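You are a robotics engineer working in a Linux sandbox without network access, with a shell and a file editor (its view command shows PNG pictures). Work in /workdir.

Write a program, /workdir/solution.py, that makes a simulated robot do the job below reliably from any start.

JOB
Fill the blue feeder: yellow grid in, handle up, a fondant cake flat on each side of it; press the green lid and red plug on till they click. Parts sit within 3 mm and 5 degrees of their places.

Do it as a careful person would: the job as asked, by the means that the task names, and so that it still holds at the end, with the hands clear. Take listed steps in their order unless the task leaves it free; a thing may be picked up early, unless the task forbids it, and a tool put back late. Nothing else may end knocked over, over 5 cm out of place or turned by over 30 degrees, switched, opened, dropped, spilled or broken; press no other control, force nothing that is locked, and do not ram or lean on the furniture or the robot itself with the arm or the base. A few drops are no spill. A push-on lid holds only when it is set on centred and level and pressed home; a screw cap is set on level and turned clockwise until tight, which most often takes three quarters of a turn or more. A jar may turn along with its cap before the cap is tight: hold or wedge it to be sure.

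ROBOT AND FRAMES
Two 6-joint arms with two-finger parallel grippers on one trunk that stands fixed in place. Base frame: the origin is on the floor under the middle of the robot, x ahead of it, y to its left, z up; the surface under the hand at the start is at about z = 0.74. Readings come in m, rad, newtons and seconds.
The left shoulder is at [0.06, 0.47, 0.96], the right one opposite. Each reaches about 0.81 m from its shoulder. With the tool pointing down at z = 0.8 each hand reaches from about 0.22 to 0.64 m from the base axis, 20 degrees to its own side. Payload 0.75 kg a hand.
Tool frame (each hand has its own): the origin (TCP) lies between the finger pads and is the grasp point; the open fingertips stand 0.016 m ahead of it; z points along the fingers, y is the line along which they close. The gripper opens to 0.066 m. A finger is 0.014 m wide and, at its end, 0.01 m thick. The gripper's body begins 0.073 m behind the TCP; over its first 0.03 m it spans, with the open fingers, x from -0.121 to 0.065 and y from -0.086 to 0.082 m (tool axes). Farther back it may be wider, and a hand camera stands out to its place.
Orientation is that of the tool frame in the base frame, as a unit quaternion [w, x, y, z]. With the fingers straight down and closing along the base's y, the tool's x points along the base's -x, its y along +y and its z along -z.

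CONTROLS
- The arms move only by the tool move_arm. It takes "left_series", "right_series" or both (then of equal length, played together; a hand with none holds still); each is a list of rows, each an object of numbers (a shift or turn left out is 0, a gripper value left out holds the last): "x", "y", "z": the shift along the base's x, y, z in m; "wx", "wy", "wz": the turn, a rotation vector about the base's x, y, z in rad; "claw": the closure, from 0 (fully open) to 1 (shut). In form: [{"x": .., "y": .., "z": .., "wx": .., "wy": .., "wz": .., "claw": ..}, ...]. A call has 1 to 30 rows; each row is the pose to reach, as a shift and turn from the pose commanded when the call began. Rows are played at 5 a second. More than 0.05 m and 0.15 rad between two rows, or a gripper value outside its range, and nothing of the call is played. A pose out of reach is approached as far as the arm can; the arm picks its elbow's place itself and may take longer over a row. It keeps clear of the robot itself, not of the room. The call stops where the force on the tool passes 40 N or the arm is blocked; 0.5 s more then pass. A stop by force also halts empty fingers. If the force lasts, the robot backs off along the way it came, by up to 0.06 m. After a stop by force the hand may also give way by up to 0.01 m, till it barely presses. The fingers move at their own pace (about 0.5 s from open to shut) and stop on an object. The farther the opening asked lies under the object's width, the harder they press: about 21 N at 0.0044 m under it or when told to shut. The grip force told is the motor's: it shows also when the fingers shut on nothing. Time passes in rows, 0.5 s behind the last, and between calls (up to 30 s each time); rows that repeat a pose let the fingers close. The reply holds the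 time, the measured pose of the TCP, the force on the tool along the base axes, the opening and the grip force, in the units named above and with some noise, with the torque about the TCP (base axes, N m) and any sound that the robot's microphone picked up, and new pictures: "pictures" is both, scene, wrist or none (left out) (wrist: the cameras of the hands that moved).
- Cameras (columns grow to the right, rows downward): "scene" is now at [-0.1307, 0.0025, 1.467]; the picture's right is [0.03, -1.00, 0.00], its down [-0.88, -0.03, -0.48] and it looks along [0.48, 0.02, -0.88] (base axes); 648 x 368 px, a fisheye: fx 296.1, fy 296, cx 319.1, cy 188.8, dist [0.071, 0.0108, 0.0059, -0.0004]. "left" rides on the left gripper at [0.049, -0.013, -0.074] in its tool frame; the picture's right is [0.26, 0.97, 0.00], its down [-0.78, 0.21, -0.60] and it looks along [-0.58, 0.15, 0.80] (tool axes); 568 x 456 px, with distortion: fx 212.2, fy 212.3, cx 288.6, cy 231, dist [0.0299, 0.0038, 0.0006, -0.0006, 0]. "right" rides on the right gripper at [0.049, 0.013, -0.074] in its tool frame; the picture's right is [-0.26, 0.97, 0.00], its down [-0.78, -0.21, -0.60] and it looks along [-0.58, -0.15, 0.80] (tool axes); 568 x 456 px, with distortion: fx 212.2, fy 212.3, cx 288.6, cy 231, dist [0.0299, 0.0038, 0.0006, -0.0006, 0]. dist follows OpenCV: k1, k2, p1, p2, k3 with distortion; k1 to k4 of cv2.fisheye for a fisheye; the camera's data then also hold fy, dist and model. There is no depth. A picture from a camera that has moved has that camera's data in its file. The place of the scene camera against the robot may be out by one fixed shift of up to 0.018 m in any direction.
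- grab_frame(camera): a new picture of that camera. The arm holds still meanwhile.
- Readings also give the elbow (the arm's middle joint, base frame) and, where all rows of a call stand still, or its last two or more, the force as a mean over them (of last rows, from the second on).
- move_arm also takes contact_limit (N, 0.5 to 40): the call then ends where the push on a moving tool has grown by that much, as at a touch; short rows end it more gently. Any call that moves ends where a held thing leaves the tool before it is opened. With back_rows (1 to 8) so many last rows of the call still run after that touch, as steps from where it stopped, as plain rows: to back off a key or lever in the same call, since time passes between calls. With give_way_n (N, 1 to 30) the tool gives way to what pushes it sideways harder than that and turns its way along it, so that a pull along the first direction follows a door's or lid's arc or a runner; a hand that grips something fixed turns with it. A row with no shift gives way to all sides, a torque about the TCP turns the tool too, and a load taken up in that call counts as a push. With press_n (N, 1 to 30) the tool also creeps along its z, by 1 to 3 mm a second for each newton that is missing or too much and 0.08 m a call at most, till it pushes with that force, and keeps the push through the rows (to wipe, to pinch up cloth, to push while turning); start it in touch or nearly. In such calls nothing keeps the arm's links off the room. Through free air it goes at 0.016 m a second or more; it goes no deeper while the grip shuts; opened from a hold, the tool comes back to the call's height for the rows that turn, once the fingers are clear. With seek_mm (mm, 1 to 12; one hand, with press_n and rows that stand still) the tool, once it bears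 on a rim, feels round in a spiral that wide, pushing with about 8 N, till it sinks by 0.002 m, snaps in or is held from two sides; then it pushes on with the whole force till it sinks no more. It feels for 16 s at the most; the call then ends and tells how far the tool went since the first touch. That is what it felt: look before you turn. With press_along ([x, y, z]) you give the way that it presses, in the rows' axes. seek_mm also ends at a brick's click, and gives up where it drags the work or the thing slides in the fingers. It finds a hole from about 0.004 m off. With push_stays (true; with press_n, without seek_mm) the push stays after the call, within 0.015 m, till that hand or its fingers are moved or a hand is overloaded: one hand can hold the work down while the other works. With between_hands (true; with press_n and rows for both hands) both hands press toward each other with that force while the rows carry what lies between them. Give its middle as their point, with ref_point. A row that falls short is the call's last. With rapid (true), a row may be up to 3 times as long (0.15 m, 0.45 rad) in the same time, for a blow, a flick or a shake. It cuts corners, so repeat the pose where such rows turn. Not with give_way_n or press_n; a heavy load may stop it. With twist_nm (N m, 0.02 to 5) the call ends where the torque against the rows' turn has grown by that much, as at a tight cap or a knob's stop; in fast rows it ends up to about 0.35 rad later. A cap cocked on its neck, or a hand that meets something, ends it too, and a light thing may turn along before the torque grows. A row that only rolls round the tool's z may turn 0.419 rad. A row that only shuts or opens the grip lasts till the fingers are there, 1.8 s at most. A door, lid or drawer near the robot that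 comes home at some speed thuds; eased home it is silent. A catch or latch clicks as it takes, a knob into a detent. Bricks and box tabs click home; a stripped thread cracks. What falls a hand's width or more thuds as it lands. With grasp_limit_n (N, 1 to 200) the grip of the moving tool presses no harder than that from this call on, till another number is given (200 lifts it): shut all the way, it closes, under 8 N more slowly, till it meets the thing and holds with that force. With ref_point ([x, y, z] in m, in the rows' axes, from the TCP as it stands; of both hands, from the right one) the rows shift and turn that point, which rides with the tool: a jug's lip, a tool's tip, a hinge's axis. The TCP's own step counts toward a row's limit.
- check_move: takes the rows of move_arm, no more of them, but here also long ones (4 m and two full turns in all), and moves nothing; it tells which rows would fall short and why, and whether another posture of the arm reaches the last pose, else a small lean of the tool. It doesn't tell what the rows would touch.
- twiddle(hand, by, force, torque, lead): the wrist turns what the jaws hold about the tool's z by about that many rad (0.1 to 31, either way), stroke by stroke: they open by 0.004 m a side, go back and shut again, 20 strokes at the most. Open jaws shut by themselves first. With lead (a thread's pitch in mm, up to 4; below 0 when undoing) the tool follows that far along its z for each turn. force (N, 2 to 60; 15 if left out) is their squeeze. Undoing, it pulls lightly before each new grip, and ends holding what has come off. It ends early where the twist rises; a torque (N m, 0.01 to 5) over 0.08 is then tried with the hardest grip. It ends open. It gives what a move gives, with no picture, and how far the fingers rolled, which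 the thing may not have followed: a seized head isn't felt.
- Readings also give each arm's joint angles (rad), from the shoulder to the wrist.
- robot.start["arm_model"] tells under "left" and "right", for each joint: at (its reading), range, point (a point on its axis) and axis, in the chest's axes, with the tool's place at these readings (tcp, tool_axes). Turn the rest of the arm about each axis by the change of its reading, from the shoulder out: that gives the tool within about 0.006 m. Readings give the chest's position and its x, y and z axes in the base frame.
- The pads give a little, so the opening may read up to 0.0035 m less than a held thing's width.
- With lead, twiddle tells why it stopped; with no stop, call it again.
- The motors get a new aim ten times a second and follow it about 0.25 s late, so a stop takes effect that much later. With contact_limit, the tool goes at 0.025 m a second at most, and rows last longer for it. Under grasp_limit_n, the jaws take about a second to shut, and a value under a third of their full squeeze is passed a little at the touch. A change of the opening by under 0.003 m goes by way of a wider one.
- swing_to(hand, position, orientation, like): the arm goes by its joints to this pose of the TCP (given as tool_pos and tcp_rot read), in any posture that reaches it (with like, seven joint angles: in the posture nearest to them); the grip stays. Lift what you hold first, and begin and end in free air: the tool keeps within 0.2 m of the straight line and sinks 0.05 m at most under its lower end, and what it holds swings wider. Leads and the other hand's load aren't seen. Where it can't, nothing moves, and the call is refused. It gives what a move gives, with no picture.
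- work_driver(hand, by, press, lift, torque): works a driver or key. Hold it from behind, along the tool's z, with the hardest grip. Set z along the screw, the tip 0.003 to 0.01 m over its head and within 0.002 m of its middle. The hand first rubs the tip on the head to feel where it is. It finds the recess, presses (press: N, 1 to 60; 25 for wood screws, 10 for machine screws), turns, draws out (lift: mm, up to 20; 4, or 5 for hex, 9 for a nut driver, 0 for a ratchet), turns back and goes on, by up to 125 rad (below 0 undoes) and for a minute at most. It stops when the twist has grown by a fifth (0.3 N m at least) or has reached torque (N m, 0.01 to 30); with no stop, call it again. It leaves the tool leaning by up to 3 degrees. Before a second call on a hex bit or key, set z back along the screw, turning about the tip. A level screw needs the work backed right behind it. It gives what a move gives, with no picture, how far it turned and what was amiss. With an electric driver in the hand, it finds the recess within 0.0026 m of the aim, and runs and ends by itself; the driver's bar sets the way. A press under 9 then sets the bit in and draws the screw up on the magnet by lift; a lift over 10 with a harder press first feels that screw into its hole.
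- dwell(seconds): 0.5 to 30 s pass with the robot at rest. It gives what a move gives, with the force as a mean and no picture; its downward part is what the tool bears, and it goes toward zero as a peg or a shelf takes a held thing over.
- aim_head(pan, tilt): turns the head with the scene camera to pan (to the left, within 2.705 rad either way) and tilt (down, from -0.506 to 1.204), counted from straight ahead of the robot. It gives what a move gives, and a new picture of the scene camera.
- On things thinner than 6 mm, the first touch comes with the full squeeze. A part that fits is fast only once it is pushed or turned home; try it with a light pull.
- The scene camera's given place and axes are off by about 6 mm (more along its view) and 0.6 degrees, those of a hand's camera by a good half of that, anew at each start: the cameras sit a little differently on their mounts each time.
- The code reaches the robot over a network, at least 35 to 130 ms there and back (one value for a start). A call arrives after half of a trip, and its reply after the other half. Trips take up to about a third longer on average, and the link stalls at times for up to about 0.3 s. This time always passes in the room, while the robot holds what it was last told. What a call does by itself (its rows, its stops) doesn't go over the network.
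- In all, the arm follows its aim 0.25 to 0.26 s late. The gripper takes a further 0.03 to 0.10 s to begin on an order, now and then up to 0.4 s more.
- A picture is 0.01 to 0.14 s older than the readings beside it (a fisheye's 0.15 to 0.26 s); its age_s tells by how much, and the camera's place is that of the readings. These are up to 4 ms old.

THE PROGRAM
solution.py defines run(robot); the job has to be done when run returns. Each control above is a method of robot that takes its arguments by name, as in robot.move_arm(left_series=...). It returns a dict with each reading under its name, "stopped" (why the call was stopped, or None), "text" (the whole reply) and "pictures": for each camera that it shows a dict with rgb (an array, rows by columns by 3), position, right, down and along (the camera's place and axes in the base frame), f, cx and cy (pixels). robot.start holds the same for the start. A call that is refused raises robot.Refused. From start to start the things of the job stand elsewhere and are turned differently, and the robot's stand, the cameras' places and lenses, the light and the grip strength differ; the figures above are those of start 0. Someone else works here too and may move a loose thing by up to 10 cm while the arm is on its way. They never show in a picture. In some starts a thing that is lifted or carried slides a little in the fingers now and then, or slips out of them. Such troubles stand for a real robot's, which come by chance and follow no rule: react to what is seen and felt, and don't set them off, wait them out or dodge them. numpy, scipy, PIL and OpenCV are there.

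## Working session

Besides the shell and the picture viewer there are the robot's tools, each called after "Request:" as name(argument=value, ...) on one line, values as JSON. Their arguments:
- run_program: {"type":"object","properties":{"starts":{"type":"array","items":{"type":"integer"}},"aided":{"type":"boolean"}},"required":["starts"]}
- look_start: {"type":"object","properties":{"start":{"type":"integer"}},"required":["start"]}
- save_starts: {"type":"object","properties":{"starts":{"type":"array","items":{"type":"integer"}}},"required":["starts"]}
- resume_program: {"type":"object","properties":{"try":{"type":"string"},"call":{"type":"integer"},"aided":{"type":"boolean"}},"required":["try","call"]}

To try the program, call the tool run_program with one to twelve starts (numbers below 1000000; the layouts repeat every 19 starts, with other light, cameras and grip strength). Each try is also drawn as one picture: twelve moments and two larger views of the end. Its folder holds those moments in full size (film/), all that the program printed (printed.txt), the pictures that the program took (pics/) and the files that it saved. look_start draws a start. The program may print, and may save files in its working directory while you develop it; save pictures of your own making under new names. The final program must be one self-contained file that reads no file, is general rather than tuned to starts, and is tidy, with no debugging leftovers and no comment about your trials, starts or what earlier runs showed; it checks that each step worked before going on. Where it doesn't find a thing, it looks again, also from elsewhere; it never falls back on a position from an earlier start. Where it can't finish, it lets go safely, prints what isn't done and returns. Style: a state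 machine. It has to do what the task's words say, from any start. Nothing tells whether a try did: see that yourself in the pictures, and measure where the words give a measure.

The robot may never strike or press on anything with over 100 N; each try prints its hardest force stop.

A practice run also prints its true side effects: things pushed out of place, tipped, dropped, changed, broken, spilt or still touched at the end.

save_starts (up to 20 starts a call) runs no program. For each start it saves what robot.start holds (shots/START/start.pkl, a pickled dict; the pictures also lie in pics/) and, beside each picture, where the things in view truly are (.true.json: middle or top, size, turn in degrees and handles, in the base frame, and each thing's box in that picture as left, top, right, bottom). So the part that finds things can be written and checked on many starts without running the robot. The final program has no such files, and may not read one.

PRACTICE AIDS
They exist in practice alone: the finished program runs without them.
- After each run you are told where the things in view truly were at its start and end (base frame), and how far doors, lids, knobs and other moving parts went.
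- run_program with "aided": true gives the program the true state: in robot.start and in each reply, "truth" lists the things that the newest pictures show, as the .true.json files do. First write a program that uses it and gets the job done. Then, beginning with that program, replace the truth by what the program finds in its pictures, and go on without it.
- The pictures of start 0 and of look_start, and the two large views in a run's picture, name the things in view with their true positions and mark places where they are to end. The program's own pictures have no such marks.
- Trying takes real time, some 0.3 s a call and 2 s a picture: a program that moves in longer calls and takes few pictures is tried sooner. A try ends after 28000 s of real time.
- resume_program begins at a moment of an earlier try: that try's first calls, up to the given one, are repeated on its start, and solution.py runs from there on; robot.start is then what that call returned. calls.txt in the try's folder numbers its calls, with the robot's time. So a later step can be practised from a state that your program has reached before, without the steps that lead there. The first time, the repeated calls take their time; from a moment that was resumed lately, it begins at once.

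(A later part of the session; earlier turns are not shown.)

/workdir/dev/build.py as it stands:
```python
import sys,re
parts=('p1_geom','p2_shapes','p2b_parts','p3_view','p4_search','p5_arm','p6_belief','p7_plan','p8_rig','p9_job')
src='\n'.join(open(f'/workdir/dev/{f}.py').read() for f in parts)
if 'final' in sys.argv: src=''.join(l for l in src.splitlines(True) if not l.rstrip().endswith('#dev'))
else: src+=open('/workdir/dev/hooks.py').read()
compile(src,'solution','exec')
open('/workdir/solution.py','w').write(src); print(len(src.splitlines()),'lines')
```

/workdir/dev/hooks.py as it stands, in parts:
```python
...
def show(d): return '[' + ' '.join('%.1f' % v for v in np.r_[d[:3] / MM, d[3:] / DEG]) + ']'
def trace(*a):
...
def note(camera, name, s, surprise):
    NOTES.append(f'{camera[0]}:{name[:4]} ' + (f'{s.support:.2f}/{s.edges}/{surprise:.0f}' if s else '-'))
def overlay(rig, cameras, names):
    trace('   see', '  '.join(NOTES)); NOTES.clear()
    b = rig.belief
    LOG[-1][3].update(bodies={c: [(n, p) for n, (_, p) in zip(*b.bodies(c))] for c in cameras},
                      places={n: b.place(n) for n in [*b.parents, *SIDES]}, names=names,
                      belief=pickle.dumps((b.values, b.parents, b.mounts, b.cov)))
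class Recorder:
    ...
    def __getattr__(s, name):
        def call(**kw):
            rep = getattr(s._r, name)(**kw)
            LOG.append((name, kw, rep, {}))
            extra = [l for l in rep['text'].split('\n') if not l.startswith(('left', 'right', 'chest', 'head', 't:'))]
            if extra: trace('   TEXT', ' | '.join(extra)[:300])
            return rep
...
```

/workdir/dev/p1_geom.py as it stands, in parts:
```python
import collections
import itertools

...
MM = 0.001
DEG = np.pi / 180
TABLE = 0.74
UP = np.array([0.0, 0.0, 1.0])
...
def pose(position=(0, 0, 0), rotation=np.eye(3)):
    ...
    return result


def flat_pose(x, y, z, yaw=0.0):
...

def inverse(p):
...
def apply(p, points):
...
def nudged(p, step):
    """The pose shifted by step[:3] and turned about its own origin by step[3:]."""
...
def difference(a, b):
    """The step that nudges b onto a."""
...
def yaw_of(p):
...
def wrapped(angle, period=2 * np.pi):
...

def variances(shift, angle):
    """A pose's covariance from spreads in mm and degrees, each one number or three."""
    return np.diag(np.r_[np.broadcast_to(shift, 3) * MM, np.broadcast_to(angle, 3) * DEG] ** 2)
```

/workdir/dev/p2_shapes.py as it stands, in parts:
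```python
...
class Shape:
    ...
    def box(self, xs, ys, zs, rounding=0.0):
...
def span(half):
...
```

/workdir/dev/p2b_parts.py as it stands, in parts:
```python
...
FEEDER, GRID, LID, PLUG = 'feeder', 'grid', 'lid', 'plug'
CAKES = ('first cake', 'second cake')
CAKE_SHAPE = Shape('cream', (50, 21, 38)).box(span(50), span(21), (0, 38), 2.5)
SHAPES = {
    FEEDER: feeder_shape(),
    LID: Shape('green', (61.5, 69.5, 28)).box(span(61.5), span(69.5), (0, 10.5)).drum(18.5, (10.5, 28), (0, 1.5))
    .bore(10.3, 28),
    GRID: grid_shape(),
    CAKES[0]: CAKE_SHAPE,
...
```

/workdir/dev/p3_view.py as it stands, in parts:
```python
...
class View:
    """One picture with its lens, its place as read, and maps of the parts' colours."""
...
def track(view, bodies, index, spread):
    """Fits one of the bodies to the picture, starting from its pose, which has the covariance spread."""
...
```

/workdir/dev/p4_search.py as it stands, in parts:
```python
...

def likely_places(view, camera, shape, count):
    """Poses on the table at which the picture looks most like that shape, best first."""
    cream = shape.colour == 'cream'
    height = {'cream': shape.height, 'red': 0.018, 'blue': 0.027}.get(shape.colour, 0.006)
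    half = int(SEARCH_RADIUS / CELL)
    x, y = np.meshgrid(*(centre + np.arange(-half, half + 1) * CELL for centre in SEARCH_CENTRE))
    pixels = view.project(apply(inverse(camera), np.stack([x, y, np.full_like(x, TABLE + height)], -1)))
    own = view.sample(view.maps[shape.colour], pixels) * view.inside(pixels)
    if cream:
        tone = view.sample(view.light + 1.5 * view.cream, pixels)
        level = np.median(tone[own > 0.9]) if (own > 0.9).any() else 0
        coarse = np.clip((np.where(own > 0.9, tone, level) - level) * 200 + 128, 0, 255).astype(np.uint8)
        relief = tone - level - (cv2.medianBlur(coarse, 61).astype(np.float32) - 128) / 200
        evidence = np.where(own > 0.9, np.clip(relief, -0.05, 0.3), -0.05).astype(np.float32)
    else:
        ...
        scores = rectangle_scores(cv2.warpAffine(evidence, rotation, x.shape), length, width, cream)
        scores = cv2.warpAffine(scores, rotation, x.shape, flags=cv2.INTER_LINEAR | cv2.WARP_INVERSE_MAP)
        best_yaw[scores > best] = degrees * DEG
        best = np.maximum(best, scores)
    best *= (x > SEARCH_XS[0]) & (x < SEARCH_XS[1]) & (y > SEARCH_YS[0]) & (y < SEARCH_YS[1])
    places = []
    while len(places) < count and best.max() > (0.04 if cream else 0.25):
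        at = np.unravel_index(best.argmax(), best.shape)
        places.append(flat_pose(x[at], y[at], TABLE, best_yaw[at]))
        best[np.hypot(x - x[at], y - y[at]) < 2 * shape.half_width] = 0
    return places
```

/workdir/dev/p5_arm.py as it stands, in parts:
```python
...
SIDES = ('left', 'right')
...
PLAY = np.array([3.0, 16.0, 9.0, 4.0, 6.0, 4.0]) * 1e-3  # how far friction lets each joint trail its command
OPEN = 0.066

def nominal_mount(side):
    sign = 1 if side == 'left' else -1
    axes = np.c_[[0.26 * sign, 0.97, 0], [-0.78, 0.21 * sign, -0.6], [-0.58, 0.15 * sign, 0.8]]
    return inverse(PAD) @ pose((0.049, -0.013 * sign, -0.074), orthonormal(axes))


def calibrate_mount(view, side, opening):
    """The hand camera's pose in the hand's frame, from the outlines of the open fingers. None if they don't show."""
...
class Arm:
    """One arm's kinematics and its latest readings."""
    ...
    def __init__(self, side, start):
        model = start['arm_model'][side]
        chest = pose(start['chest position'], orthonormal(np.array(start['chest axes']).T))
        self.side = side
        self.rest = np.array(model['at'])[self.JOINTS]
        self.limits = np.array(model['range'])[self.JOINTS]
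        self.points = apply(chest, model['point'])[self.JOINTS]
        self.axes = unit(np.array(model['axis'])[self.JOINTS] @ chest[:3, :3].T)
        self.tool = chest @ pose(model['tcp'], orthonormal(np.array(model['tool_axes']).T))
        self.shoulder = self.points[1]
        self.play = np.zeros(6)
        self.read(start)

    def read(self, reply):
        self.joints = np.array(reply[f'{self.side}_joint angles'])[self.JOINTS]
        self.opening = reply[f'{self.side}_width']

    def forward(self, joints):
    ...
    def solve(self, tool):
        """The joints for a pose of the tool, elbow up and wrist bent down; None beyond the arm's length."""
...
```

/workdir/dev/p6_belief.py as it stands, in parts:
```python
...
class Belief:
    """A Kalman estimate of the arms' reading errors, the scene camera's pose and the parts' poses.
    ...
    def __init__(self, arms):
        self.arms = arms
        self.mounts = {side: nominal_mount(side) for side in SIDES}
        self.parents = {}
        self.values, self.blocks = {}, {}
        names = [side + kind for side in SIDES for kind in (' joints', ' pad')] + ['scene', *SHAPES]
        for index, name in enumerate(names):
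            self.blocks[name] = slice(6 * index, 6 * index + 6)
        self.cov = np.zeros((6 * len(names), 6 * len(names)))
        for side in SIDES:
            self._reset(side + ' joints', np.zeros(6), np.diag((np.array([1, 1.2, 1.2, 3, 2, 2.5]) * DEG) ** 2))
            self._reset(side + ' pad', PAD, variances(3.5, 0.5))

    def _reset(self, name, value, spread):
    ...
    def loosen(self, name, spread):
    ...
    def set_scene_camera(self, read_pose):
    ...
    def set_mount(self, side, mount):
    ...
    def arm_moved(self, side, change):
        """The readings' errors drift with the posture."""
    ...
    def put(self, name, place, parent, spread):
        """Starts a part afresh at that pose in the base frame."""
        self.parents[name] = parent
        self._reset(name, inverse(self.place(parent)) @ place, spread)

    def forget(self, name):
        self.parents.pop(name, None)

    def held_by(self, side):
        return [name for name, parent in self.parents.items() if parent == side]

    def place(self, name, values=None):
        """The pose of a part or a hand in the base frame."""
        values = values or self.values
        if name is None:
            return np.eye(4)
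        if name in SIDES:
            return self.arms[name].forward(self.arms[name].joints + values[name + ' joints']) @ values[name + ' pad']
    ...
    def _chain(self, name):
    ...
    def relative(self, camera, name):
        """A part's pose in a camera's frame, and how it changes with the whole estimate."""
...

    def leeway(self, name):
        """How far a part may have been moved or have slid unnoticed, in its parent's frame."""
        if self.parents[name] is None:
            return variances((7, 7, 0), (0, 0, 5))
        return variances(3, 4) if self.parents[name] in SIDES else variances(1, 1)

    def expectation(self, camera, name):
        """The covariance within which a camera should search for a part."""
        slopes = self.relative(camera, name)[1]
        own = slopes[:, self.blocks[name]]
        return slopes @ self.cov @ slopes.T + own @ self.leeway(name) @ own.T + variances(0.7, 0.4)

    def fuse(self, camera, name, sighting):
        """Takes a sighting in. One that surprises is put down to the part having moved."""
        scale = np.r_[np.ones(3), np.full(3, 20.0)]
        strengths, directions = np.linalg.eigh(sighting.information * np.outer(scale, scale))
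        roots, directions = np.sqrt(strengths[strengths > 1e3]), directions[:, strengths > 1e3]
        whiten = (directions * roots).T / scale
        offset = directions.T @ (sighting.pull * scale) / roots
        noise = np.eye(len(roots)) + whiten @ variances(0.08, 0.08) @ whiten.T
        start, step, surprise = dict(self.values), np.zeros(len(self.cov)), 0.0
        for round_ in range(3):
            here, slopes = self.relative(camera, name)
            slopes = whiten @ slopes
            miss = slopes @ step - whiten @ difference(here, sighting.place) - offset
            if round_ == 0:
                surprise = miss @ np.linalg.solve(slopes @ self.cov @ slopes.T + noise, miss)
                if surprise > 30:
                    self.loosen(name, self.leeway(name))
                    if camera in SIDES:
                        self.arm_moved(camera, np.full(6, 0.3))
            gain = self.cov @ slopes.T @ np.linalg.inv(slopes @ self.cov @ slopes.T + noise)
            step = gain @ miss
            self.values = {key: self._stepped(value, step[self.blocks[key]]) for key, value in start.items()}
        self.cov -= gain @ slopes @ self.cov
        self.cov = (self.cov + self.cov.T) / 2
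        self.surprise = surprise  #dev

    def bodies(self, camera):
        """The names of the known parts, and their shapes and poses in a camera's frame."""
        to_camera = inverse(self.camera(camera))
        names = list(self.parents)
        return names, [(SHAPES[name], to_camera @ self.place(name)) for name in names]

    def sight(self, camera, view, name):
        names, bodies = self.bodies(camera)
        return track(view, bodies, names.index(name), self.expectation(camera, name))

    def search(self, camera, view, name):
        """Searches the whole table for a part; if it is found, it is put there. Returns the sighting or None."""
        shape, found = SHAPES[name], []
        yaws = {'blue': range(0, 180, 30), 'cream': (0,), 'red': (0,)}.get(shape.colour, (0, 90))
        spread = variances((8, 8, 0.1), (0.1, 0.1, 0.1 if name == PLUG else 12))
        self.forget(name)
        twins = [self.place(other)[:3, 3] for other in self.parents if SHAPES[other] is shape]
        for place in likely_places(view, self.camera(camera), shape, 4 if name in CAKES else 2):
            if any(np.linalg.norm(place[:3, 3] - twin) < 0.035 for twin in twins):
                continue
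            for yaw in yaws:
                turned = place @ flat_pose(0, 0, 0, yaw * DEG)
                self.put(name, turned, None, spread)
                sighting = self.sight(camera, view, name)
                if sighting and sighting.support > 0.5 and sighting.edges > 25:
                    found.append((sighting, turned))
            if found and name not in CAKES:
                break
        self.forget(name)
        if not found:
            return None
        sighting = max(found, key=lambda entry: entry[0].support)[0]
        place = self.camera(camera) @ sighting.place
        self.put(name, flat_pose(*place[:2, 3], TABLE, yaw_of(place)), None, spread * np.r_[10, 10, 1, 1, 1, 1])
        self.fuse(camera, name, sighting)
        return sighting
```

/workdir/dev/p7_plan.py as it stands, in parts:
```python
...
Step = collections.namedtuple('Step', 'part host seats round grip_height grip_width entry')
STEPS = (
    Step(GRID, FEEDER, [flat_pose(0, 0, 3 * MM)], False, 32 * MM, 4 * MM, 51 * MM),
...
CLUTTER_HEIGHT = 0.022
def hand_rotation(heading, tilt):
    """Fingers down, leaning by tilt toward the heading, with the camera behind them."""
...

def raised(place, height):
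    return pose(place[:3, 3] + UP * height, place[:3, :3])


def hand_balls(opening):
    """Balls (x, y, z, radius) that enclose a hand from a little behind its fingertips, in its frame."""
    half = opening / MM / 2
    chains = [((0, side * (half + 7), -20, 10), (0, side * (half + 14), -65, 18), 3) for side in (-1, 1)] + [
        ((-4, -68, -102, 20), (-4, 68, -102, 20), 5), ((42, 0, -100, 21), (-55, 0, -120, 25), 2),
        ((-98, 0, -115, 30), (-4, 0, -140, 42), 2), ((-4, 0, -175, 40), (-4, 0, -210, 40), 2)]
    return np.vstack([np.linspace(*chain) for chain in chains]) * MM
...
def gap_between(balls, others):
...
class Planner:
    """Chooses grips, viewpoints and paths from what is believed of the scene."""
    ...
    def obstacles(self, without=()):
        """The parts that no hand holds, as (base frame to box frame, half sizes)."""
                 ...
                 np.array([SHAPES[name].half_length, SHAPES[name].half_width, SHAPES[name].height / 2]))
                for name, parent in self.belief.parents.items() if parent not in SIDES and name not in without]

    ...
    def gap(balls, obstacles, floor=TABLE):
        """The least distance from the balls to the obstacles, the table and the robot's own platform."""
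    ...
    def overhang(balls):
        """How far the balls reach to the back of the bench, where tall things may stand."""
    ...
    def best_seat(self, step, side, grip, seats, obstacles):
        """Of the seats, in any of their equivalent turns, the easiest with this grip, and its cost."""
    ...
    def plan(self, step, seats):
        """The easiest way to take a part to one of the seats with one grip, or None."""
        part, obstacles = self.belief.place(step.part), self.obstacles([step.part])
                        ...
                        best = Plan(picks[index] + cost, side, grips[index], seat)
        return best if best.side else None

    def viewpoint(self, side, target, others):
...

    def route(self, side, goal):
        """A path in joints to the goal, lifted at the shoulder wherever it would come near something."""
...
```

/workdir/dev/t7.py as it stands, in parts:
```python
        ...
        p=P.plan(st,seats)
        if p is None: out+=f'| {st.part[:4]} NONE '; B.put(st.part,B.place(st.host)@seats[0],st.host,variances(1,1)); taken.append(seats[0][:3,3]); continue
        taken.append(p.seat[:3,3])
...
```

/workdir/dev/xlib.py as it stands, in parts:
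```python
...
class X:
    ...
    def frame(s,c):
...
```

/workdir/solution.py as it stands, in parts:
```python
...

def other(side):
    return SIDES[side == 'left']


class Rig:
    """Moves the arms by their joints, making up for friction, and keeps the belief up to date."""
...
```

```bash
cd /workdir && cp -r dev dev_bak1 && python3 - <<'EOF'
def sub(f,a,b):
    s=open(f'dev/{f}.py').read(); assert s.count(a)==1,(f,a,s.count(a)); open(f'dev/{f}.py','w').write(s.replace(a,b))
sub('p2b_parts',"box(span(50), span(21), (0, 38), 2.5)","box(span(50), span(21), (0.5, 37.7), 2.5)")
sub('p1_geom','''def variances(''','''def raised(place, height):
    return pose(place[:3, 3] + UP * height, place[:3, :3])


def misfit(offset):
    """One length that sums up how badly an offset (shift and turn) would do for lowering a part into its place."""
    return max(np.linalg.norm([*offset[:2], 0.07 * offset[5]]), abs(offset[2]) / 3, 0.03 * np.hypot(*offset[3:5]))


def variances(''')
sub('p7_plan','''def raised(place, height):
    return pose(place[:3, 3] + UP * height, place[:3, :3])


''','')
sub('p4_search','def likely_places(view, camera, shape, count):\n    """Poses on the table at','def likely_places(view, camera, shape, floor, count):\n    """Upright poses at the height floor at')
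sub('p4_search','TABLE + height','floor + height')
sub('p4_search','flat_pose(x[at], y[at], TABLE, best_yaw[at])','flat_pose(x[at], y[at], floor, best_yaw[at])')
sub('p5_arm','''        self.play = np.zeros(6)
        self.read(start)
''','''        self.play = np.zeros(6)  # how far the command is ahead of the readings
        self.leads = []  # what that came to after the latest descents to one place
        self.read(start)
''')
sub('p5_arm','''        self.joints = np.array(reply[f'{self.side}_joint angles'])[self.JOINTS]
''','''        """Takes the joints from the tool's pose, which is read more finely than they are."""
        w, *xyz = reply[f'{self.side}_tcp_rot']
        fine = self.solve(pose(reply[f'{self.side}_tool_pos'], Rotation.from_quat([*xyz, w]).as_matrix()))
        coarse = np.array(reply[f'{self.side}_joint angles'])[self.JOINTS]
        self.joints = fine if fine is not None and np.abs(fine - coarse).max() < 0.03 else coarse
''')
sub('p5_arm','''def nominal_mount(side):''','''def other(side):
    return SIDES[side == 'left']


def nominal_mount(side):''')

# ---- belief
s=open('dev/p6_belief.py').read()
s=s.replace("        self.parents = {}\n","        self.parents, self.lost = {}, set()\n")
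s=s.replace('''        self.parents[name] = parent
        self._reset(name, inverse(self.place(parent)) @ place, spread)

    def forget(self, name):
        self.parents.pop(name, None)

''','''        self.parents[name] = parent
        self.lost.discard(name)
        self._reset(name, inverse(self.place(parent)) @ place, spread)

    def root(self, name):
        """The part that this one sits in or on, in the end; itself if it is loose."""
        return self.root(self.parents[name]) if self.parents.get(name) in SHAPES else name

    def lose(self, name):
        self.lost.add(self.root(name))

    def known(self):
        return [name for name in self.parents if self.root(name) not in self.lost]

''')
s=s.replace("return [name for name, parent in self.parents.items() if parent == side]","return [name for name in self.known() if self.parents[name] == side]")
a=s.index("    def leeway("); b=s.index("    def fuse(")
s=s[:a]+'''    def leeway(self, name):
        """How far a part, and what it sits on, may have been moved or have slid unnoticed, as a covariance."""
        spread = np.zeros_like(self.cov)
        for key in set(self._chain(name)) & set(SHAPES):
            parent, block = self.parents[key], self.blocks[key]
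            spread[block, block] = (variances((7, 7, 0), (0, 0, 5)) if parent is None else
                                    variances((3, 0.3, 3), (1, 5, 2)) if parent in SIDES else variances(1, 1))
        return spread

    def expectation(self, camera, name):
        """The covariance within which a camera should search for a part."""
        slopes = self.relative(camera, name)[1]
        return slopes @ (self.cov + self.leeway(name)) @ slopes.T + variances(0.7, 0.4)

'''+s[b:]
s=s.replace("        noise = np.eye(len(roots)) + whiten @ variances(0.08, 0.08) @ whiten.T\n",
"        roughness = 0.4 if name in CAKES else 0.08\n        noise = np.eye(len(roots)) + whiten @ variances(roughness, roughness) @ whiten.T\n")
s=s.replace("                    self.loosen(name, self.leeway(name))\n","                    self.cov += self.leeway(name)\n")
a=s.index("    def bodies(")
s=s[:a]+'''    def bodies(self, camera):
        """The names of the known parts, and their shapes and poses in a camera's frame."""
        to_camera, names = inverse(self.camera(camera)), self.known()
        return names, [(SHAPES[name], to_camera @ self.place(name)) for name in names]

    def sight(self, camera, view, name, thorough=False):
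        """Looks for a part where it is believed to be and, if thorough, round there. Returns a sighting or None."""
        names, bodies = self.bodies(camera)
        index, spread = names.index(name), self.expectation(camera, name)
        shape, expected = bodies[index]
        steps = [np.zeros(6)]
        if thorough:
            scale = np.r_[np.ones(3), np.full(3, 0.05)]
            sizes, directions = np.linalg.eigh(spread * np.outer(scale, scale))
            steps += [directions[:, k] / scale * np.sqrt(sizes[k]) * far for far in (2, -2, 4, -4) for k in (5, 4, 3)]
        best = None
        for step in steps:
            bodies[index] = shape, nudged(expected, step)
            sighting = track(view, bodies, index, spread)
            if sighting and sighting.edges > 25 and sighting.support > (best.support if best else 0.5):
                best = sighting
            self.last = sighting  #dev
            if best and best.support > 0.75:
                break
        return best

    def search(self, camera, view, name):
        """Searches the whole table for a part, along with what it sits on. Returns whether it was found."""
        shape, root, found = SHAPES[name], self.root(name), []
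        before = dict(self.values), dict(self.parents), set(self.lost), self.cov.copy()
        old_yaw = yaw_of(self.place(root)) if root in self.parents else 0
        seat = np.eye(4) if root == name else inverse(self.place(root)) @ self.place(name)
        twins = [self.place(twin)[:3, 3] for twin in self.known() if twin != name and SHAPES[twin] is shape]
        yaws = {'blue': range(0, 180, 30), 'cream': (0,), 'red': (0,)}.get(shape.colour, (0, 90))
        spread = variances((8, 8, 0.1), (0.1, 0.1, 0.1 if name == PLUG else 12))

        def stand(place, spread):
            base = place @ inverse(seat)
            yaw = old_yaw + wrapped(yaw_of(base) - old_yaw, np.pi)
            self.put(root, flat_pose(*base[:2, 3], TABLE, yaw), None, spread)

        for place in likely_places(view, self.camera(camera), shape, TABLE + seat[2, 3], 4 if name in CAKES else 2):
            if all(np.linalg.norm(place[:2, 3] - twin[:2]) > 0.035 for twin in twins):
                for yaw in yaws:
                    stand(place @ flat_pose(0, 0, 0, yaw * DEG), spread)
                    found.append(self.sight(camera, view, name))
            if any(found) and name not in CAKES:
                break
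        if not any(found):
            self.values, self.parents, self.lost, self.cov = before
            return False
        stand(self.camera(camera) @ max(filter(None, found), key=lambda sighting: sighting.support).place, spread)
        sighting = self.sight(camera, view, name)
        if sighting:
            self.fuse(camera, name, sighting)
        return True
'''
open('dev/p6_belief.py','w').write(s)

# ---- planner
s=open('dev/p7_plan.py').read()
a=s.index("STEPS = ("); b=s.index("Plan = ")
s=s[:a]+'''CAKE_SEATS = [flat_pose(0, side * 31.5 * MM, 6.7 * MM) for side in (-1, 1)]
STEPS = (
    Step(GRID, FEEDER, [flat_pose(0, 0, 3 * MM)], False, 32 * MM, 4 * MM, 51 * MM),
    *(Step(cake, FEEDER, CAKE_SEATS, False, 35 * MM, 42 * MM, 47.3 * MM) for cake in CAKES),
    Step(LID, FEEDER, [flat_pose(0, 0, 46 * MM)], False, 21 * MM, 37 * MM, 8 * MM),
    Step(PLUG, LID, [flat_pose(0, 0, 20 * MM)], True, 18 * MM, 30 * MM, 8 * MM),
)
'''+s[b:]
s=s.replace("for name, parent in self.belief.parents.items() if parent not in SIDES and name not in without]",
            "for name in self.belief.known() if self.belief.parents[name] not in SIDES and name not in without]")
a=s.index("    def route(")
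s=s[:a]+'''    def lifted(self, side, path):
        """The path, lifted at the shoulder wherever it would come near something on the bench."""
        obstacles, shoulder, lifts = self.obstacles(), np.eye(6)[1], np.zeros(len(path))
        for index, joints in enumerate(path):
            while lifts[index] < 0.7:
                balls = self.balls(side, joints - shoulder * lifts[index])
                if self.gap(balls, obstacles, TABLE + CLUTTER_HEIGHT) > 0.022 and self.overhang(balls) < 0.015:
                    break
                lifts[index] += 0.015
        apart = np.abs(np.subtract.outer(np.arange(len(path)), np.arange(len(path))))
        lifts = (lifts - 0.025 * np.maximum(apart - 1, 0)).max(1)
        return [*(path - np.outer(lifts, shoulder)), path[-1]]

    def route(self, side, goal):
        """A path in joints to the goal, swung outward at the waist if the other arm is in the way; or None."""
        start, partner = self.arms[side].joints, self.balls(other(side), self.arms[other(side)].joints)

        def room(joints):
            return gap_between(self.balls(side, joints), partner)

        def swung(joints, angle):
            return joints - np.eye(6)[0] * np.clip(joints[0] + 0.3, 0, angle)

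        if room(goal) < 0.025:
            return None
        needed = min(0.04, room(start) - 0.004, room(goal) - 0.004)
        for leave, arrive in sorted(itertools.product((0, 0.3, 0.7), repeat=2), key=sum):
            corners = [start, swung(start, leave), swung(goal, arrive), goal]
            legs = [np.linspace(a, b, int(np.ceil(np.abs(b - a).max() / 0.06)), endpoint=False)
                    for a, b in zip(corners, corners[1:])]
            path = self.lifted(side, np.vstack([*legs, goal]))
            if min(map(room, path)) > needed:
                return path
        return None
'''
open('dev/p7_plan.py','w').write(s)
EOF
cat > dev/p8_rig.py <<'EOF'

# ------------------------------------------------------------------ moving and looking

class Trouble(Exception):
    """Something that makes the present try at a step pointless."""


class Rig:
    """Moves the arms by their joints, making up for friction, and keeps the belief up to date."""

    ROW = np.array([0.025, 0.09])  # the longest shift and turn of a row
    # A hop: how far the command is lifted (mm), and how far the joints that a lift hardly turns are swung.
    HOP = ((20, 0), (40, 0), (40, 0.5), (40, 1), (35, 0.8), (30, 0.6), (25, 0.4), (20, 0.3), (15, 0.2), (10, 0.1),
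           (5, 0), (0, 0))
    SWING = np.array([12, 0, 0, 16, 0, 16]) * 1e-3

    def __init__(self, robot):
        self.robot = robot
        self.arms = {side: Arm(side, robot.start) for side in SIDES}
        self.belief = Belief(self.arms)
        self.planner = Planner(self.belief)
        self.whites, self.views, self.calibrated = {}, {}, set()
        self.clicks = 0
        self._take(robot.start)
        self.belief.set_scene_camera(self.views['scene'].read_pose)
        self.calibrate()

    def _take(self, reply):
        for side, arm in self.arms.items():
            before = arm.joints
            arm.read(reply)
            self.belief.arm_moved(side, arm.joints - before)
        self.views = {camera: View(picture, self.whites.get(camera))
                      for camera, picture in (reply.get('pictures') or {}).items()}
        self.whites.update({camera: view.white for camera, view in self.views.items()})
        self.clicks += bool(re.search('heard:.*(snap|click)', reply['text']))
        return reply

    def calibrate(self):
        """Finds where the hand cameras sit, if that isn't known yet and the newest pictures show it."""
        for side in set(SIDES) & set(self.views) - self.calibrated:
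            mount = calibrate_mount(self.views[side], side, self.arms[side].opening)
            trace('mount', side, mount is not None)  #dev
            if mount is not None:
                self.belief.set_mount(side, mount)
                self.calibrated.add(side)

    def aim_head(self, pan, tilt):
        self._take(self.robot.aim_head(pan=pan, tilt=tilt))
        self.belief.set_scene_camera(self.views['scene'].read_pose)

    # -- moving

    def _command(self, side, aims):
        """Commands these joints, one row each."""
        arm = self.arms[side]
        origin = arm.forward(arm.joints + arm.play)
        for first in range(0, len(aims), 30):
            tools = [arm.forward(aim) for aim in aims[first:first + 30]]
            rows = [dict(zip(('x', 'y', 'z', 'wx', 'wy', 'wz'), map(float, difference(tool, origin))))
                    for tool in tools]
            stopped = self._take(self.robot.move_arm(**{side + '_series': rows}))['stopped']
            origin = tools[-1]
            arm.play = aims[first:first + 30][-1] - arm.joints
            if stopped or np.linalg.norm(origin[:3, 3] - arm.forward(arm.joints)[:3, 3]) > 0.045:
                arm.play, arm.leads = np.zeros(6), []
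                raise Trouble(stopped or f'the {side} arm fell short')

    def follow(self, side, path, pace=1.0):
        """Takes the arm through these readings of its joints, to within a few millimetres."""
        arm = self.arms[side]
        joints, play, aims = arm.joints, arm.play, []
        for goal in path:
            change = goal - joints
            lead = np.where(np.abs(change) > 1e-3, np.sign(change) * PLAY, play)
            step = difference(arm.forward(goal + lead), arm.forward(joints + play))
            count = np.ceil(max(*np.linalg.norm(step.reshape(2, 3), axis=1) / self.ROW / pace,
                                np.abs(change).max() / 0.12, 1))
            aims += list(np.linspace(joints + play, goal + lead, int(count) + 1)[1:])
            joints, play = goal, lead
        last = aims[-2] if len(aims) > 1 else arm.joints + arm.play
        self._command(side, aims[:-1] + [0.25 * last + 0.75 * aims[-1], aims[-1]])
        arm.play, arm.leads = play, []

    def joints_for(self, side, hand):
        joints = self.belief.joints_for(side, hand)
        if joints is None:
            raise Trouble(f'a pose is out of reach of the {side} hand')
        return joints

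    def glide(self, side, hand):
        """Takes the hand to a pose along a straight line."""
        start = self.belief.place(side)
        step = difference(hand, start)
        parts = np.linspace(0, 1, 2 + int(np.linalg.norm(step[:3]) / 0.02))[1:]
        self.follow(side, [self.joints_for(side, nudged(start, step * part)) for part in parts], 0.5)

    def rise(self, side, height):
        """Lifts the hand: straight up if the arm reaches there, else by the shoulder."""
        above = raised(self.belief.place(side), height)
        if self.belief.joints_for(side, above) is None:
            self.follow(side, [self.arms[side].joints - np.eye(6)[1] * height / 0.6], 0.5)
        else:
            self.glide(side, above)

    def settle(self, side, hand, tolerance):
        """Hops down onto a pose, again and again, till friction leaves the hand near enough to it."""
        arm, goal = self.arms[side], self.joints_for(side, hand)
        if misfit(difference(self.belief.place(side), hand)) > 7 * MM:
            self.glide(side, raised(hand, 8 * MM))
        descent = (self.joints_for(side, raised(hand, -10 * MM)) - goal) / 10
        misses = []  #dev
        for _ in range(10):
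            lead = np.mean(arm.leads[-4:], 0) if arm.leads else np.clip(descent * 2000, -1, 1) * PLAY
            self._command(side, [goal + lead - descent * lift + self.SWING * swing for lift, swing in self.HOP])
            arm.leads.append(arm.play)
            misses.append(round(misfit(difference(self.belief.place(side), hand)) / MM, 1))  #dev
            if misfit(difference(self.belief.place(side), hand)) < tolerance:
                break
        trace('   hops', *misses, show(difference(self.belief.place(side), hand)))  #dev

    def sink(self, side, depth):
        """Goes on straight down after a hop, which keeps the hand true to its line."""
        hand, play = self.belief.place(side), self.arms[side].play
        if depth > 0.5 * MM:
            depths = np.linspace(0, depth, 1 + int(np.ceil(depth / (4 * MM))))[1:]
            self._command(side, [self.joints_for(side, raised(hand, -down)) + play for down in depths])

    def travel(self, side, goal):
        """Goes round the parts and the other arm to a posture; an empty other hand makes way if it must."""
        path = self.planner.route(side, goal)
        if path is None and not self.belief.held_by(other(side)):
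            self.park(other(side))
            path = self.planner.route(side, goal)
        if path is None:
            raise Trouble('the arms are in each other\'s way')
        self.follow(side, path)

    def park(self, side):
        sign = 1 if side == 'left' else -1
        goal = self.joints_for(side, pose((0.36, 0.55 * sign, 0.98), hand_rotation(-sign * 30 * DEG, 0)))
        if np.abs(goal - self.arms[side].joints).max() > 0.15:
            path = self.planner.route(side, goal)
            if path is None:
                raise Trouble('the arms are in each other\'s way')
            self.follow(side, path)

    def set_opening(self, side, opening):
        if abs(opening - self.arms[side].opening) > 1 * MM:
            self._take(self.robot.move_arm(**{side + '_series': [{'claw': float(np.clip(1 - opening / OPEN, 0, 1))}]}))

    def press(self, side, force):
        """Pushes straight down with that force for three seconds."""
        reply = self.robot.move_arm(**{side + '_series': [{'z': 0.0}] * 15}, press_n=force, press_along=[0, 0, -1])
        trace('   press', force, reply[side + '_contact_force'], reply[side + '_tool_pos'], reply['stopped'])  #dev
        self._take(reply)
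        self.arms[side].play, self.arms[side].leads = np.zeros(6), []

    # -- looking

    def snap(self, cameras):
        """Takes new pictures with these cameras, the arms at rest."""
        hands = [camera for camera in cameras if camera in SIDES]
        which = 'wrist' if 'scene' not in cameras else 'both' if hands else 'scene'
        rows = {side + '_series': [{'z': 0.0}] for side in hands or SIDES[:1]}
        self._take(self.robot.move_arm(**rows, pictures=which))
        self.belief.loosen('scene', variances(0.1, 0.01))

    def look(self, cameras, *names):
        """Brings the parts up to date from new pictures. Returns those that no camera saw."""
        self.snap(cameras)
        unseen = list(names)
        for thorough in (False, True):
            for camera, name in itertools.product(cameras, list(unseen)):
                sighting = self.belief.sight(camera, self.views[camera], name, thorough)
                if sighting:
                    self.belief.fuse(camera, name, sighting)
                    unseen = [rest for rest in unseen if rest != name]
                note(camera + '!' * thorough, name, sighting or self.belief.last, self.belief.surprise if sighting else -1)  #dev
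        overlay(self, cameras, names)  #dev
        return unseen
EOF
sed -i 's/^import itertools$/import itertools\nimport re/' dev/p1_geom.py
cat > dev/p9_job.py <<'EOF'

# ------------------------------------------------------------------ the job

HEAD_AIMS = ((0.05, 0.95), (0.5, 0.85), (-0.4, 0.85))
RIM, HANDLE_TOP = 54 * MM, 48 * MM
PRESSES = {LID: (19, 24, 30), PLUG: (8, 14, 22)}
TRIES_PER_STEP, TRIES_PER_GRIP = 10, 4


class Job:
    """The state machine. Each state is a method that returns the next state, or None at the end."""

    def __init__(self, robot):
        self.rig, self.refusal = Rig(robot), robot.Refused
        self.belief, self.planner = self.rig.belief, self.rig.planner
        self.todo, self.seats = list(STEPS), {}
        self.step = self.plan = self.origin = None
        self.holding, self.eyes = False, []
        self.setbacks = self.setbacks_in_grip = self.clicks_before = 0

    def run(self):
        state = self.survey
        while state:
            trace('==', state.__name__, self.step.part if self.step else '')  #dev
            try:
                state = state()
            except (Trouble, self.refusal) as trouble:
                print(f'{state.__name__}: {trouble}')
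                trace('TROUBLE', trouble)  #dev
                self.setbacks += 1
                self.setbacks_in_grip += 1
                state = self.recover if self.setbacks < TRIES_PER_STEP else self.give_up

    # -- where things are and should be

    @property
    def side(self):
        return self.plan.side

    def free_seats(self, step):
        return [seat for seat in step.seats
                if not any(np.allclose(seat[:3, 3], taken[:3, 3]) for taken in self.seats.values())]

    def grip_pose(self, height=0.0):
        return raised(self.belief.place(self.step.part) @ self.plan.grip, height)

    def seat_pose(self, height=0.0):
        """The pose of the hand at which the held part is that far above its seat."""
        seat = self.belief.place(self.step.host) @ self.plan.seat
        return raised(seat, height) @ inverse(self.belief.values[self.step.part])

    def offset(self, height=0.0):
        """The shift and turn of the part from that far above its seat, in its host's axes."""
        in_host = inverse(self.belief.place(self.step.host)) @ self.belief.place(self.step.part)
        offset = difference(in_host, raised(self.plan.seat, height))
        offset[5] *= not self.step.round
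        return offset

    def fingertips_at(self, level):
        """The held part's height above its seat when the fingertips are at that level in its host."""
        hand = self.plan.seat @ inverse(self.belief.values[self.step.part])
        return level - apply(hand, np.array([(-7, 0, 6), (7, 0, 6)]) * MM)[:, 2].min()

    def grip_holds(self):
        opening, width = self.rig.arms[self.side].opening, self.step.grip_width
        return max(1.0 * MM, width - 4.5 * MM) < opening < width + 3 * MM

    # -- looking

    def watch(self, cameras, *names):
        """Looks at parts that have to be in sight for the step to go on."""
        if self.holding and not self.grip_holds():
            raise Trouble(f'the {self.step.part} has left the fingers')
        unseen = self.rig.look(cameras, *names)
        for name in unseen:
            if self.belief.parents[name] not in SIDES:
                self.belief.lose(name)
        if unseen:
            raise Trouble(f'the {unseen[0]} isn\'t where it was')

    def watch_seat(self):
        self.watch(self.eyes, self.step.part, self.step.host)
        trace('   offset', show(self.offset()), 'in hand', show(difference(self.belief.values[self.step.part], inverse(self.plan.grip))))  #dev

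    def lookouts(self):
        """Takes pictures from ever more places, and yields the cameras that took them."""
        rig = self.rig
        rig.snap([*SIDES, 'scene'])
        yield from (*SIDES, 'scene')
        free = [side for side in SIDES if not self.belief.held_by(side)]
        for side in sorted(SIDES, key=free.__contains__, reverse=True):
            rig.park(side)
        for aim in (*HEAD_AIMS, HEAD_AIMS[0]):
            rig.aim_head(*aim)
            yield 'scene'
        for side in free:
            sign = 1 if side == 'left' else -1
            for x, y in ((0.3, 0.4), (0.5, 0.4), (0.48, 0.15), (0.3, 0.15)):
                heading = np.arctan2(y - 0.47, x) * sign
                rig.travel(side, rig.joints_for(side, pose((x, y * sign, 0.9), hand_rotation(heading, 0))))
                rig.snap([side])
                yield side
            rig.park(side)

    def find(self, *names):
        """Searches for those of the parts whose places aren't known."""
        missing, cameras = [name for name in names if name not in self.belief.known()], self.lookouts()
        while missing:
            camera = next(cameras, None)
            if camera is None:
                raise Trouble(f'the {missing[0]} is nowhere to be seen')
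            missing = [name for name in missing if not self.belief.search(camera, self.rig.views[camera], name)]
            trace('   searched', camera, 'missing', missing)  #dev

    def post_observer(self):
        """Sets the free hand where its camera sees the part go into its seat."""
        rig, side, observer = self.rig, self.side, other(self.side)
        self.eyes = [side, 'scene']
        if self.step.part == PLUG:
            return rig.park(observer)
        postures = [rig.joints_for(side, self.seat_pose(height)) for height in (0, self.step.entry + 0.03)]
        holder = np.vstack([self.planner.balls(side, joints) for joints in (*postures, rig.arms[side].joints)])
        target = raised(self.belief.place(self.step.host) @ self.plan.seat, self.step.entry)
        viewpoint = self.planner.viewpoint(observer, target, holder)
        path = None if viewpoint is None else self.planner.route(observer, viewpoint)
        if path is None:
            return rig.park(observer)
        rig.set_opening(observer, OPEN)
        if np.abs(viewpoint - rig.arms[observer].joints).max() > 0.03:
            rig.follow(observer, path)
        self.eyes.insert(1, observer)

    def line_up(self, height, tolerance):
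        """Brings the held part right above its seat."""
        for _ in range(5):
            self.rig.settle(self.side, self.seat_pose(height), tolerance)
            self.watch_seat()
            if misfit(self.offset(height)) < 1.2 * tolerance:
                return
        if misfit(self.offset(height)) > 2 * tolerance:
            raise Trouble(f'the {self.step.part} won\'t line up with its place')

    def sink_to(self, height):
        self.rig.sink(self.side, self.offset(height)[2])

    def touched(self):
        """Allows for the part and its host having shifted each other."""
        self.belief.loosen(self.belief.root(self.step.host), variances((1.5, 1.5, 0), (0, 0, 1)))
        self.belief.loosen(self.step.part, variances(0.5, 1))

    # -- states

    def survey(self):
        """Takes the hands out of the head camera's sight and finds the parts."""
        for side in SIDES:
            self.rig.park(side)
        if self.rig.calibrated != set(SIDES):
            self.rig.snap(SIDES)
            self.rig.calibrate()
        self.rig.aim_head(*HEAD_AIMS[0])
        for name in SHAPES:
            self.belief.search('scene', self.rig.views['scene'], name)
        trace('known', self.belief.known())  #dev
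        return self.choose

    def choose(self):
        """Picks the next step, and the hand, grip and seat for it. The cakes go in either order."""
        if not self.todo:
            return self.finish
        steps = [step for step in self.todo if step.seats is self.todo[0].seats]
        self.find(steps[0].host, *(step.part for step in steps))
        ways = [[(self.planner.plan(step, [seat]), step) for step, seat in zip(steps, seats)]
                for seats in itertools.permutations(self.free_seats(steps[0]))]
        way = min(ways, key=lambda way: sum(min(plan.cost, 1e3) for plan, _ in way))
        plan, step = min(way, key=lambda entry: entry[0].cost)
        if plan.side is None:
            raise Trouble(f'no hand can take the {step.part} to its place')
        self.plan, self.step = plan, step
        trace('plan', self.step.part, self.side, round(self.plan.cost, 1), 'tilt', round(-np.arcsin(self.plan.grip[2, 0]) / DEG))  #dev
        return self.approach

    def approach(self):
        """Goes above the part and makes sure that it is still there."""
        rig, side, planned = self.rig, self.side, self.grip_pose()
        rig.set_opening(side, self.step.grip_width + 0.02)
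        rig.travel(side, rig.joints_for(side, self.grip_pose(0.06)))
        self.watch([side], self.step.part)
        return self.choose if misfit(difference(self.grip_pose(), planned)) > 0.025 else self.reach

    def reach(self):
        """Brings the open fingers down on either side of the part."""
        rig, side, part = self.rig, self.side, self.step.part
        hover = SHAPES[part].height - self.step.grip_height + 13 * MM
        for _ in range(4):
            rig.settle(side, self.grip_pose(hover), 2 * MM)
            self.watch([side], part)
            if misfit(difference(self.belief.place(side), self.grip_pose(hover))) < 2.5 * MM:
                rig.sink(side, self.belief.place(side)[2, 3] - self.grip_pose()[2, 3])
                self.watch([side], part)
                miss = difference(self.belief.place(side), self.grip_pose())
                trace('   grip error', show(miss))  #dev
                if misfit(miss) < 3 * MM and abs(miss[2]) < 2.5 * MM:
                    return self.grasp
                rig.rise(side, hover)
        raise Trouble(f'the fingers won\'t come to the {part}')

    def grasp(self):
        """Shuts the fingers, which centre the part between them, and lifts it."""
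        rig, side, part = self.rig, self.side, self.step.part
        self.origin, planned = self.belief.place(part), inverse(self.plan.grip)
        rig.set_opening(side, 0)
        trace('   width', rig.arms[side].opening)  #dev
        if not self.grip_holds():
            raise Trouble(f'the fingers missed the {part}')
        shift = difference(inverse(self.belief.place(side)) @ self.origin, planned) * [1, 0, 1, 0, 1, 0]
        spread = variances((1.5, 0.5, 1.5), (1, 2, 2.5 if part == LID else 0.7))
        self.belief.put(part, self.belief.place(side) @ nudged(planned, shift), side, spread)
        self.holding, self.setbacks_in_grip = True, 0
        rig.rise(side, 0.03)
        self.watch([side], part)
        trace('   in hand', show(difference(self.belief.values[part], planned)))  #dev
        return self.carry

    def carry(self):
        """Takes the part above its seat, with the other hand looking on."""
        rig, side, step = self.rig, self.side, self.step
        self.find(step.host)
        grip = inverse(self.belief.values[step.part])
        seats = [seat for seat in step.seats if np.allclose(seat[:3, 3], self.plan.seat[:3, 3])]
        cost, seat = self.planner.best_seat(step, side, grip, seats, self.planner.obstacles())
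        if np.isfinite(cost):
            self.plan = self.plan._replace(seat=seat)
        elif self.setbacks_in_grip:
            return self.set_down
        self.post_observer()
        self.watch(self.eyes, step.host)
        before = rig.arms[other(side)].joints
        rig.travel(side, rig.joints_for(side, self.seat_pose(step.entry + 0.03)))
        if np.abs(rig.arms[other(side)].joints - before).max() > 0.1:
            self.post_observer()
        self.belief.loosen(step.part, variances(0.3, (0.3, 1.5, 0.3)))
        self.watch_seat()
        return self.carry if np.hypot(*self.offset()[:2]) > 0.025 else self.align

    def align(self):
        self.clicks_before = self.rig.clicks
        self.line_up(self.step.entry + 5 * MM, (2.0 if self.step.part in CAKES else 0.7) * MM)
        return self.lower_cake if self.step.part in CAKES else self.lower

    def lower(self):
        """Lowers the part past the rim and, unless it has caught there, all the way."""
        step = self.step
        for height in sorted({max(step.entry - 10 * MM, -2 * MM), -2 * MM}, reverse=True):
            self.sink_to(height)
            self.touched()
            self.watch_seat()
            offset = self.offset(max(height, 0))
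            if offset[2] > 5.5 * MM or np.hypot(*offset[:2]) > 3 * MM or np.hypot(*offset[3:5]) > 3.5 * DEG:
                raise Trouble(f'the {step.part} has caught on the {step.host}')
        return self.press if step.part in PRESSES else self.release

    def lower_cake(self):
        """The fingers don't fit in beside the grid's handle, so a cake is lowered till they almost touch it."""
        hover, lowest = (self.fingertips_at(level) for level in (RIM + 4 * MM, HANDLE_TOP + 1 * MM))
        self.sink_to(hover)
        for _ in range(3):
            self.line_up(hover, 0.8 * MM)
            self.sink_to(lowest)
            self.watch_seat()
            if misfit(self.offset(lowest)) < 1.3 * MM:
                return self.release
            self.rig.rise(self.side, hover - lowest + 4 * MM)
        raise Trouble(f'the {self.step.part} won\'t come down on its place')

    def press(self):
        """Presses ever harder till the part clicks."""
        for force in PRESSES[self.step.part]:
            if self.rig.clicks == self.clicks_before:
                self.rig.press(self.side, force)
                self.touched()
        if self.rig.clicks == self.clicks_before:
            raise Trouble(f'the {self.step.part} didn\'t click')
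        return self.release

    def release(self):
        rig, side, step = self.rig, self.side, self.step
        rest = self.belief.place(step.host) @ nudged(self.plan.seat, self.offset() * [1, 1, 0, 0, 0, 1] * (step.part in CAKES))
        rig.set_opening(side, step.grip_width + (3 if step.part in CAKES else 20) * MM)
        self.holding = False
        self.belief.put(step.part, rest, step.host, variances((1.5, 1.5, 1), (1, 1, 2)))
        self.belief.loosen(self.belief.root(step.host), variances((3, 3, 0), (0, 0, 2)))
        rig.rise(side, 0.07)
        return self.check

    def check(self):
        """Measures how the part has come to rest."""
        step = self.step
        self.watch(self.eyes, step.host, step.part)
        offset = self.offset()
        trace('FINAL offset', step.part, show(offset))  #dev
        self.seats[step.part] = self.plan.seat
        self.todo.remove(step)
        self.setbacks = 0
        return self.choose

    def recover(self):
        """Gets the hand clear after a setback, and goes on from whatever it still holds."""
        if self.plan is None:
            return self.choose
        rig, side, part = self.rig, self.side, self.step.part
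        if self.holding and not self.grip_holds():
            self.holding = False
            self.belief.put(part, self.belief.place(part), None, variances(20, 20))
            self.belief.lose(part)
        if not self.holding and rig.arms[side].opening < self.step.grip_width + 2 * MM:
            rig.set_opening(side, self.step.grip_width + 0.012)
        underside = self.belief.place(part if self.holding else side)[2, 3]
        if underside < TABLE + 0.09:
            rig.rise(side, TABLE + 0.1 - underside)
        if not self.holding:
            return self.choose
        self.belief.cov += self.belief.leeway(part)
        self.watch([side], part)
        return self.carry if self.setbacks_in_grip < TRIES_PER_GRIP else self.set_down

    def set_down(self):
        """Puts the held part back where it came from."""
        rig, side, part = self.rig, self.side, self.step.part
        hand = self.origin @ inverse(self.belief.values[part])
        rig.travel(side, rig.joints_for(side, raised(hand, 0.04)))
        rig.settle(side, raised(hand, 8 * MM), 2 * MM)
        rig.sink(side, self.belief.place(side)[2, 3] - hand[2, 3] + 3 * MM)
        rig.set_opening(side, self.step.grip_width + 0.02)
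        self.holding = False
        self.belief.put(part, self.origin, None, variances((4, 4, 0.1), (0.1, 0.1, 4)))
        rig.rise(side, 0.06)
        return self.choose

    def give_up(self):
        """Lets go safely and tells what is left undone."""
        try:
            if self.holding and self.grip_holds():
                self.set_down()
            self.finish()
        except (Trouble, self.refusal) as trouble:
            print(f'give_up: {trouble}')
        print('Not done:', ', '.join(step.part for step in self.todo))

    def finish(self):
        for side in sorted(SIDES, key=lambda side: self.plan is not None and side != self.side):
            self.rig.park(side)


def run(robot):
    Job(robot).run()
EOF
python3 - <<'EOF'
s=open('/workdir/dev/p7_plan.py').read()
s=s.replace("        return best if best.side else None\n","        return best\n").replace('with one grip, or None."""','with one grip; its side is None if there is none."""')
open('/workdir/dev/p7_plan.py','w').write(s)
s=open('/workdir/dev/hooks.py').read()
s=s.replace("NOTES.append(f'{camera[0]}:","NOTES.append(f'{camera[0]}{camera[-1]*(camera[-1]==chr(33))}:")
s=s.replace("if not l.startswith(('left', 'right', 'chest', 'head', 't:'))]","if not l.startswith(('left', 'right', 'chest', 'head', 't:', 'stops so far'))]")
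s=s.replace("for n in [*b.parents, *SIDES]}","for n in [*b.known(), *SIDES]}").replace("b.mounts, b.cov)))","b.mounts, b.cov)), lost=set(b.lost))")
open('/workdir/dev/hooks.py','w').write(s)
EOF
python3 dev/build.py; sed -i 's/if p is None: out/if p.side is None: out/' dev/t7.py; cat dev/t6.py; grep -n "stops so far" runs/005_start0/trace.txt | head -3; python3 dev/t7.py 0 2 15
```

```text
1549 lines
exec(open('/workdir/dev/lib.py').read())
for i in map(int,sys.argv[1:]):
    s=pickle.load(open(f'shots/{i}/start.pkl','rb')); t0=time.time()
    arms={h:Arm(h,s) for h in SIDES}; B=Belief(arms)
    truth=[t for c in('scene','left','right') for t in json.load(open(f'shots/{i}/pics/000_{c}.true.json'))['things'] if t['name'] in TN]
    V={c:View(p) for c,p in s['pictures'].items()}; B.set_scene_camera(V['scene'].read_pose)
    out=f'{i}: '
    for h in SIDES:
        m=calibrate_mount(V[h],h,arms[h].opening)
        if m is None: out+=f'[no mount {h}] '
        else: B.set_mount(h,m)
    for n in SHAPES:
        g=B.search('scene',V['scene'],n)
        if g is None: out+=f'| {n} MISSING '; continue
        p=B.place(n); t=min([t for t in truth if TN[t['name']] in n],key=lambda t:np.linalg.norm(p[:2,3]-t['centre'][:2]))
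        out+=f"| {n[:4]} {g.support:.2f} {np.linalg.norm(p[:2,3]-t['centre'][:2])*1e3:.0f}mm {0 if n==PLUG else wrapped(yaw_of(p)-t['yaw']*DEG,np.pi)/DEG:.0f}d "
    out+='\n    '
    for h in SIDES:
        for n in list(B.parents):
            g=B.sight(h,V[h],n)
            if g and g.edges>25:
                su=B.fuse(h,n,g) if g.support>0.5 else -1
                out+=f'{h[0]}:{n[:4]} {g.support:.2f}/{g.edges}/{su:.0f} '
    print(out,'%.1fs'%(time.time()-t0))
    q=arms['left'].joints+np.random.randn(6)*.2
    assert np.abs(arms['left'].solve(arms['left'].forward(q))-q).max()<3e-3,(arms['left'].solve(arms['left'].forward(q))-q)
14: 22    TEXT stops so far: 1 | stopped in row 19 (right hand): the arm was blocked (hand on the other arm); the commanded pose is now the measured one
16: 23    TEXT stops so far: 1
20: 24    TEXT stops so far: 1
0: | grid l c4 t0 v0.26/32/-150 | firs l c1 t0 v0.26/32/-150 | seco l c1 t0 v0.26/32/-150 | lid r c2 t-15 v0.26/32/105 | plug r c2 t-15 v0.26/32/105  4.5s
2: | grid l c20 t-30 v0.26/32/-90 | firs l c6 t-20 v0.30/42/-135 | seco l c23 t-35 v0.26/32/-90 | lid r c5 t-25 v0.26/42/120 | plug r c5 t-30 v0.26/42/120  3.2s
15: | grid r c16 t-25 v0.26/32/150 | firs l c9 t-20 v0.26/42/-45 | seco NONE | lid r c0 t0 v0.26/32/135 | plug r c0 t0 v0.26/32/165  3.5s
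```

```bash
cd /workdir && python3 - <<'EOF'
s=open('dev/t6.py').read()
s=s.replace("if g is None: out+=f'| {n} MISSING '; continue","if not g: out+=f'| {n} MISSING '; continue\n        g=B.last")
s=s.replace("if g and g.edges>25:\n                su=B.fuse(h,n,g) if g.support>0.5 else -1","if g:\n                B.fuse(h,n,g); su=B.surprise")
open('dev/t6.py','w').write(s)
EOF
python3 dev/t6.py 0 1 5 11 18
```

```text
0: | feed 0.93 20mm -1d | lid 0.96 20mm -0d | grid 0.78 20mm -0d | firs 0.89 22mm -0d | seco 0.70 23mm -1d | plug 0.92 20mm 0d 
    l:feed 0.82/69/2 l:grid 0.94/80/5 l:firs 0.89/42/1 l:seco 0.84/135/2 r:feed 0.75/167/7 r:lid 0.88/207/15 r:grid 0.85/58/6 r:plug 0.92/77/2  7.8s
1: | feed 0.92 19mm -1d | lid 0.94 19mm -1d | grid 0.79 18mm 0d | firs 0.88 20mm -0d | seco 0.83 19mm 1d | plug 0.92 18mm 0d 
    l:feed 0.73/255/5 l:lid 0.72/92/2 l:grid 0.97/204/2 l:firs 0.76/142/1 l:seco 0.62/92/2 r:feed 0.86/272/2 r:lid 0.94/272/9 r:grid 0.93/89/2 r:plug 0.92/73/0  7.8s
5: | feed 0.92 20mm -1d | lid 0.95 20mm -1d | grid 0.78 21mm -1d | firs 0.88 25mm -1d | seco 0.87 25mm -0d | plug 0.92 21mm 0d 
    l:grid 0.88/59/3 l:firs 0.63/93/1 l:seco 0.52/98/0 r:feed 0.77/145/4 r:lid 0.93/266/2 r:grid 0.83/63/3 r:firs 0.73/30/0 r:plug 0.93/79/1  6.9s
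11: | feed 0.93 13mm -0d | lid 0.88 8mm -2d | grid 0.53 11mm 0d | firs 0.77 15mm -1d | second cake MISSING | plug 0.93 10mm 0d 
    l:feed 0.86/261/2 l:lid 0.78/32/3 l:grid 0.96/148/3 l:firs 0.87/71/3 r:lid 0.90/183/4 r:grid 0.94/111/7 r:plug 0.92/72/2  6.8s
18: | feed 0.92 4mm 0d | lid 0.93 5mm -0d | grid MISSING | firs 0.89 7mm -0d | seco 0.84 7mm 1d | plug 0.92 4mm 0d 
    l:feed 0.52/189/1 l:firs 0.79/129/2 l:seco 0.92/61/1 r:feed 0.83/128/1 r:lid 0.88/253/2 r:seco 0.74/53/5 r:plug 0.92/72/1  6.6s
```

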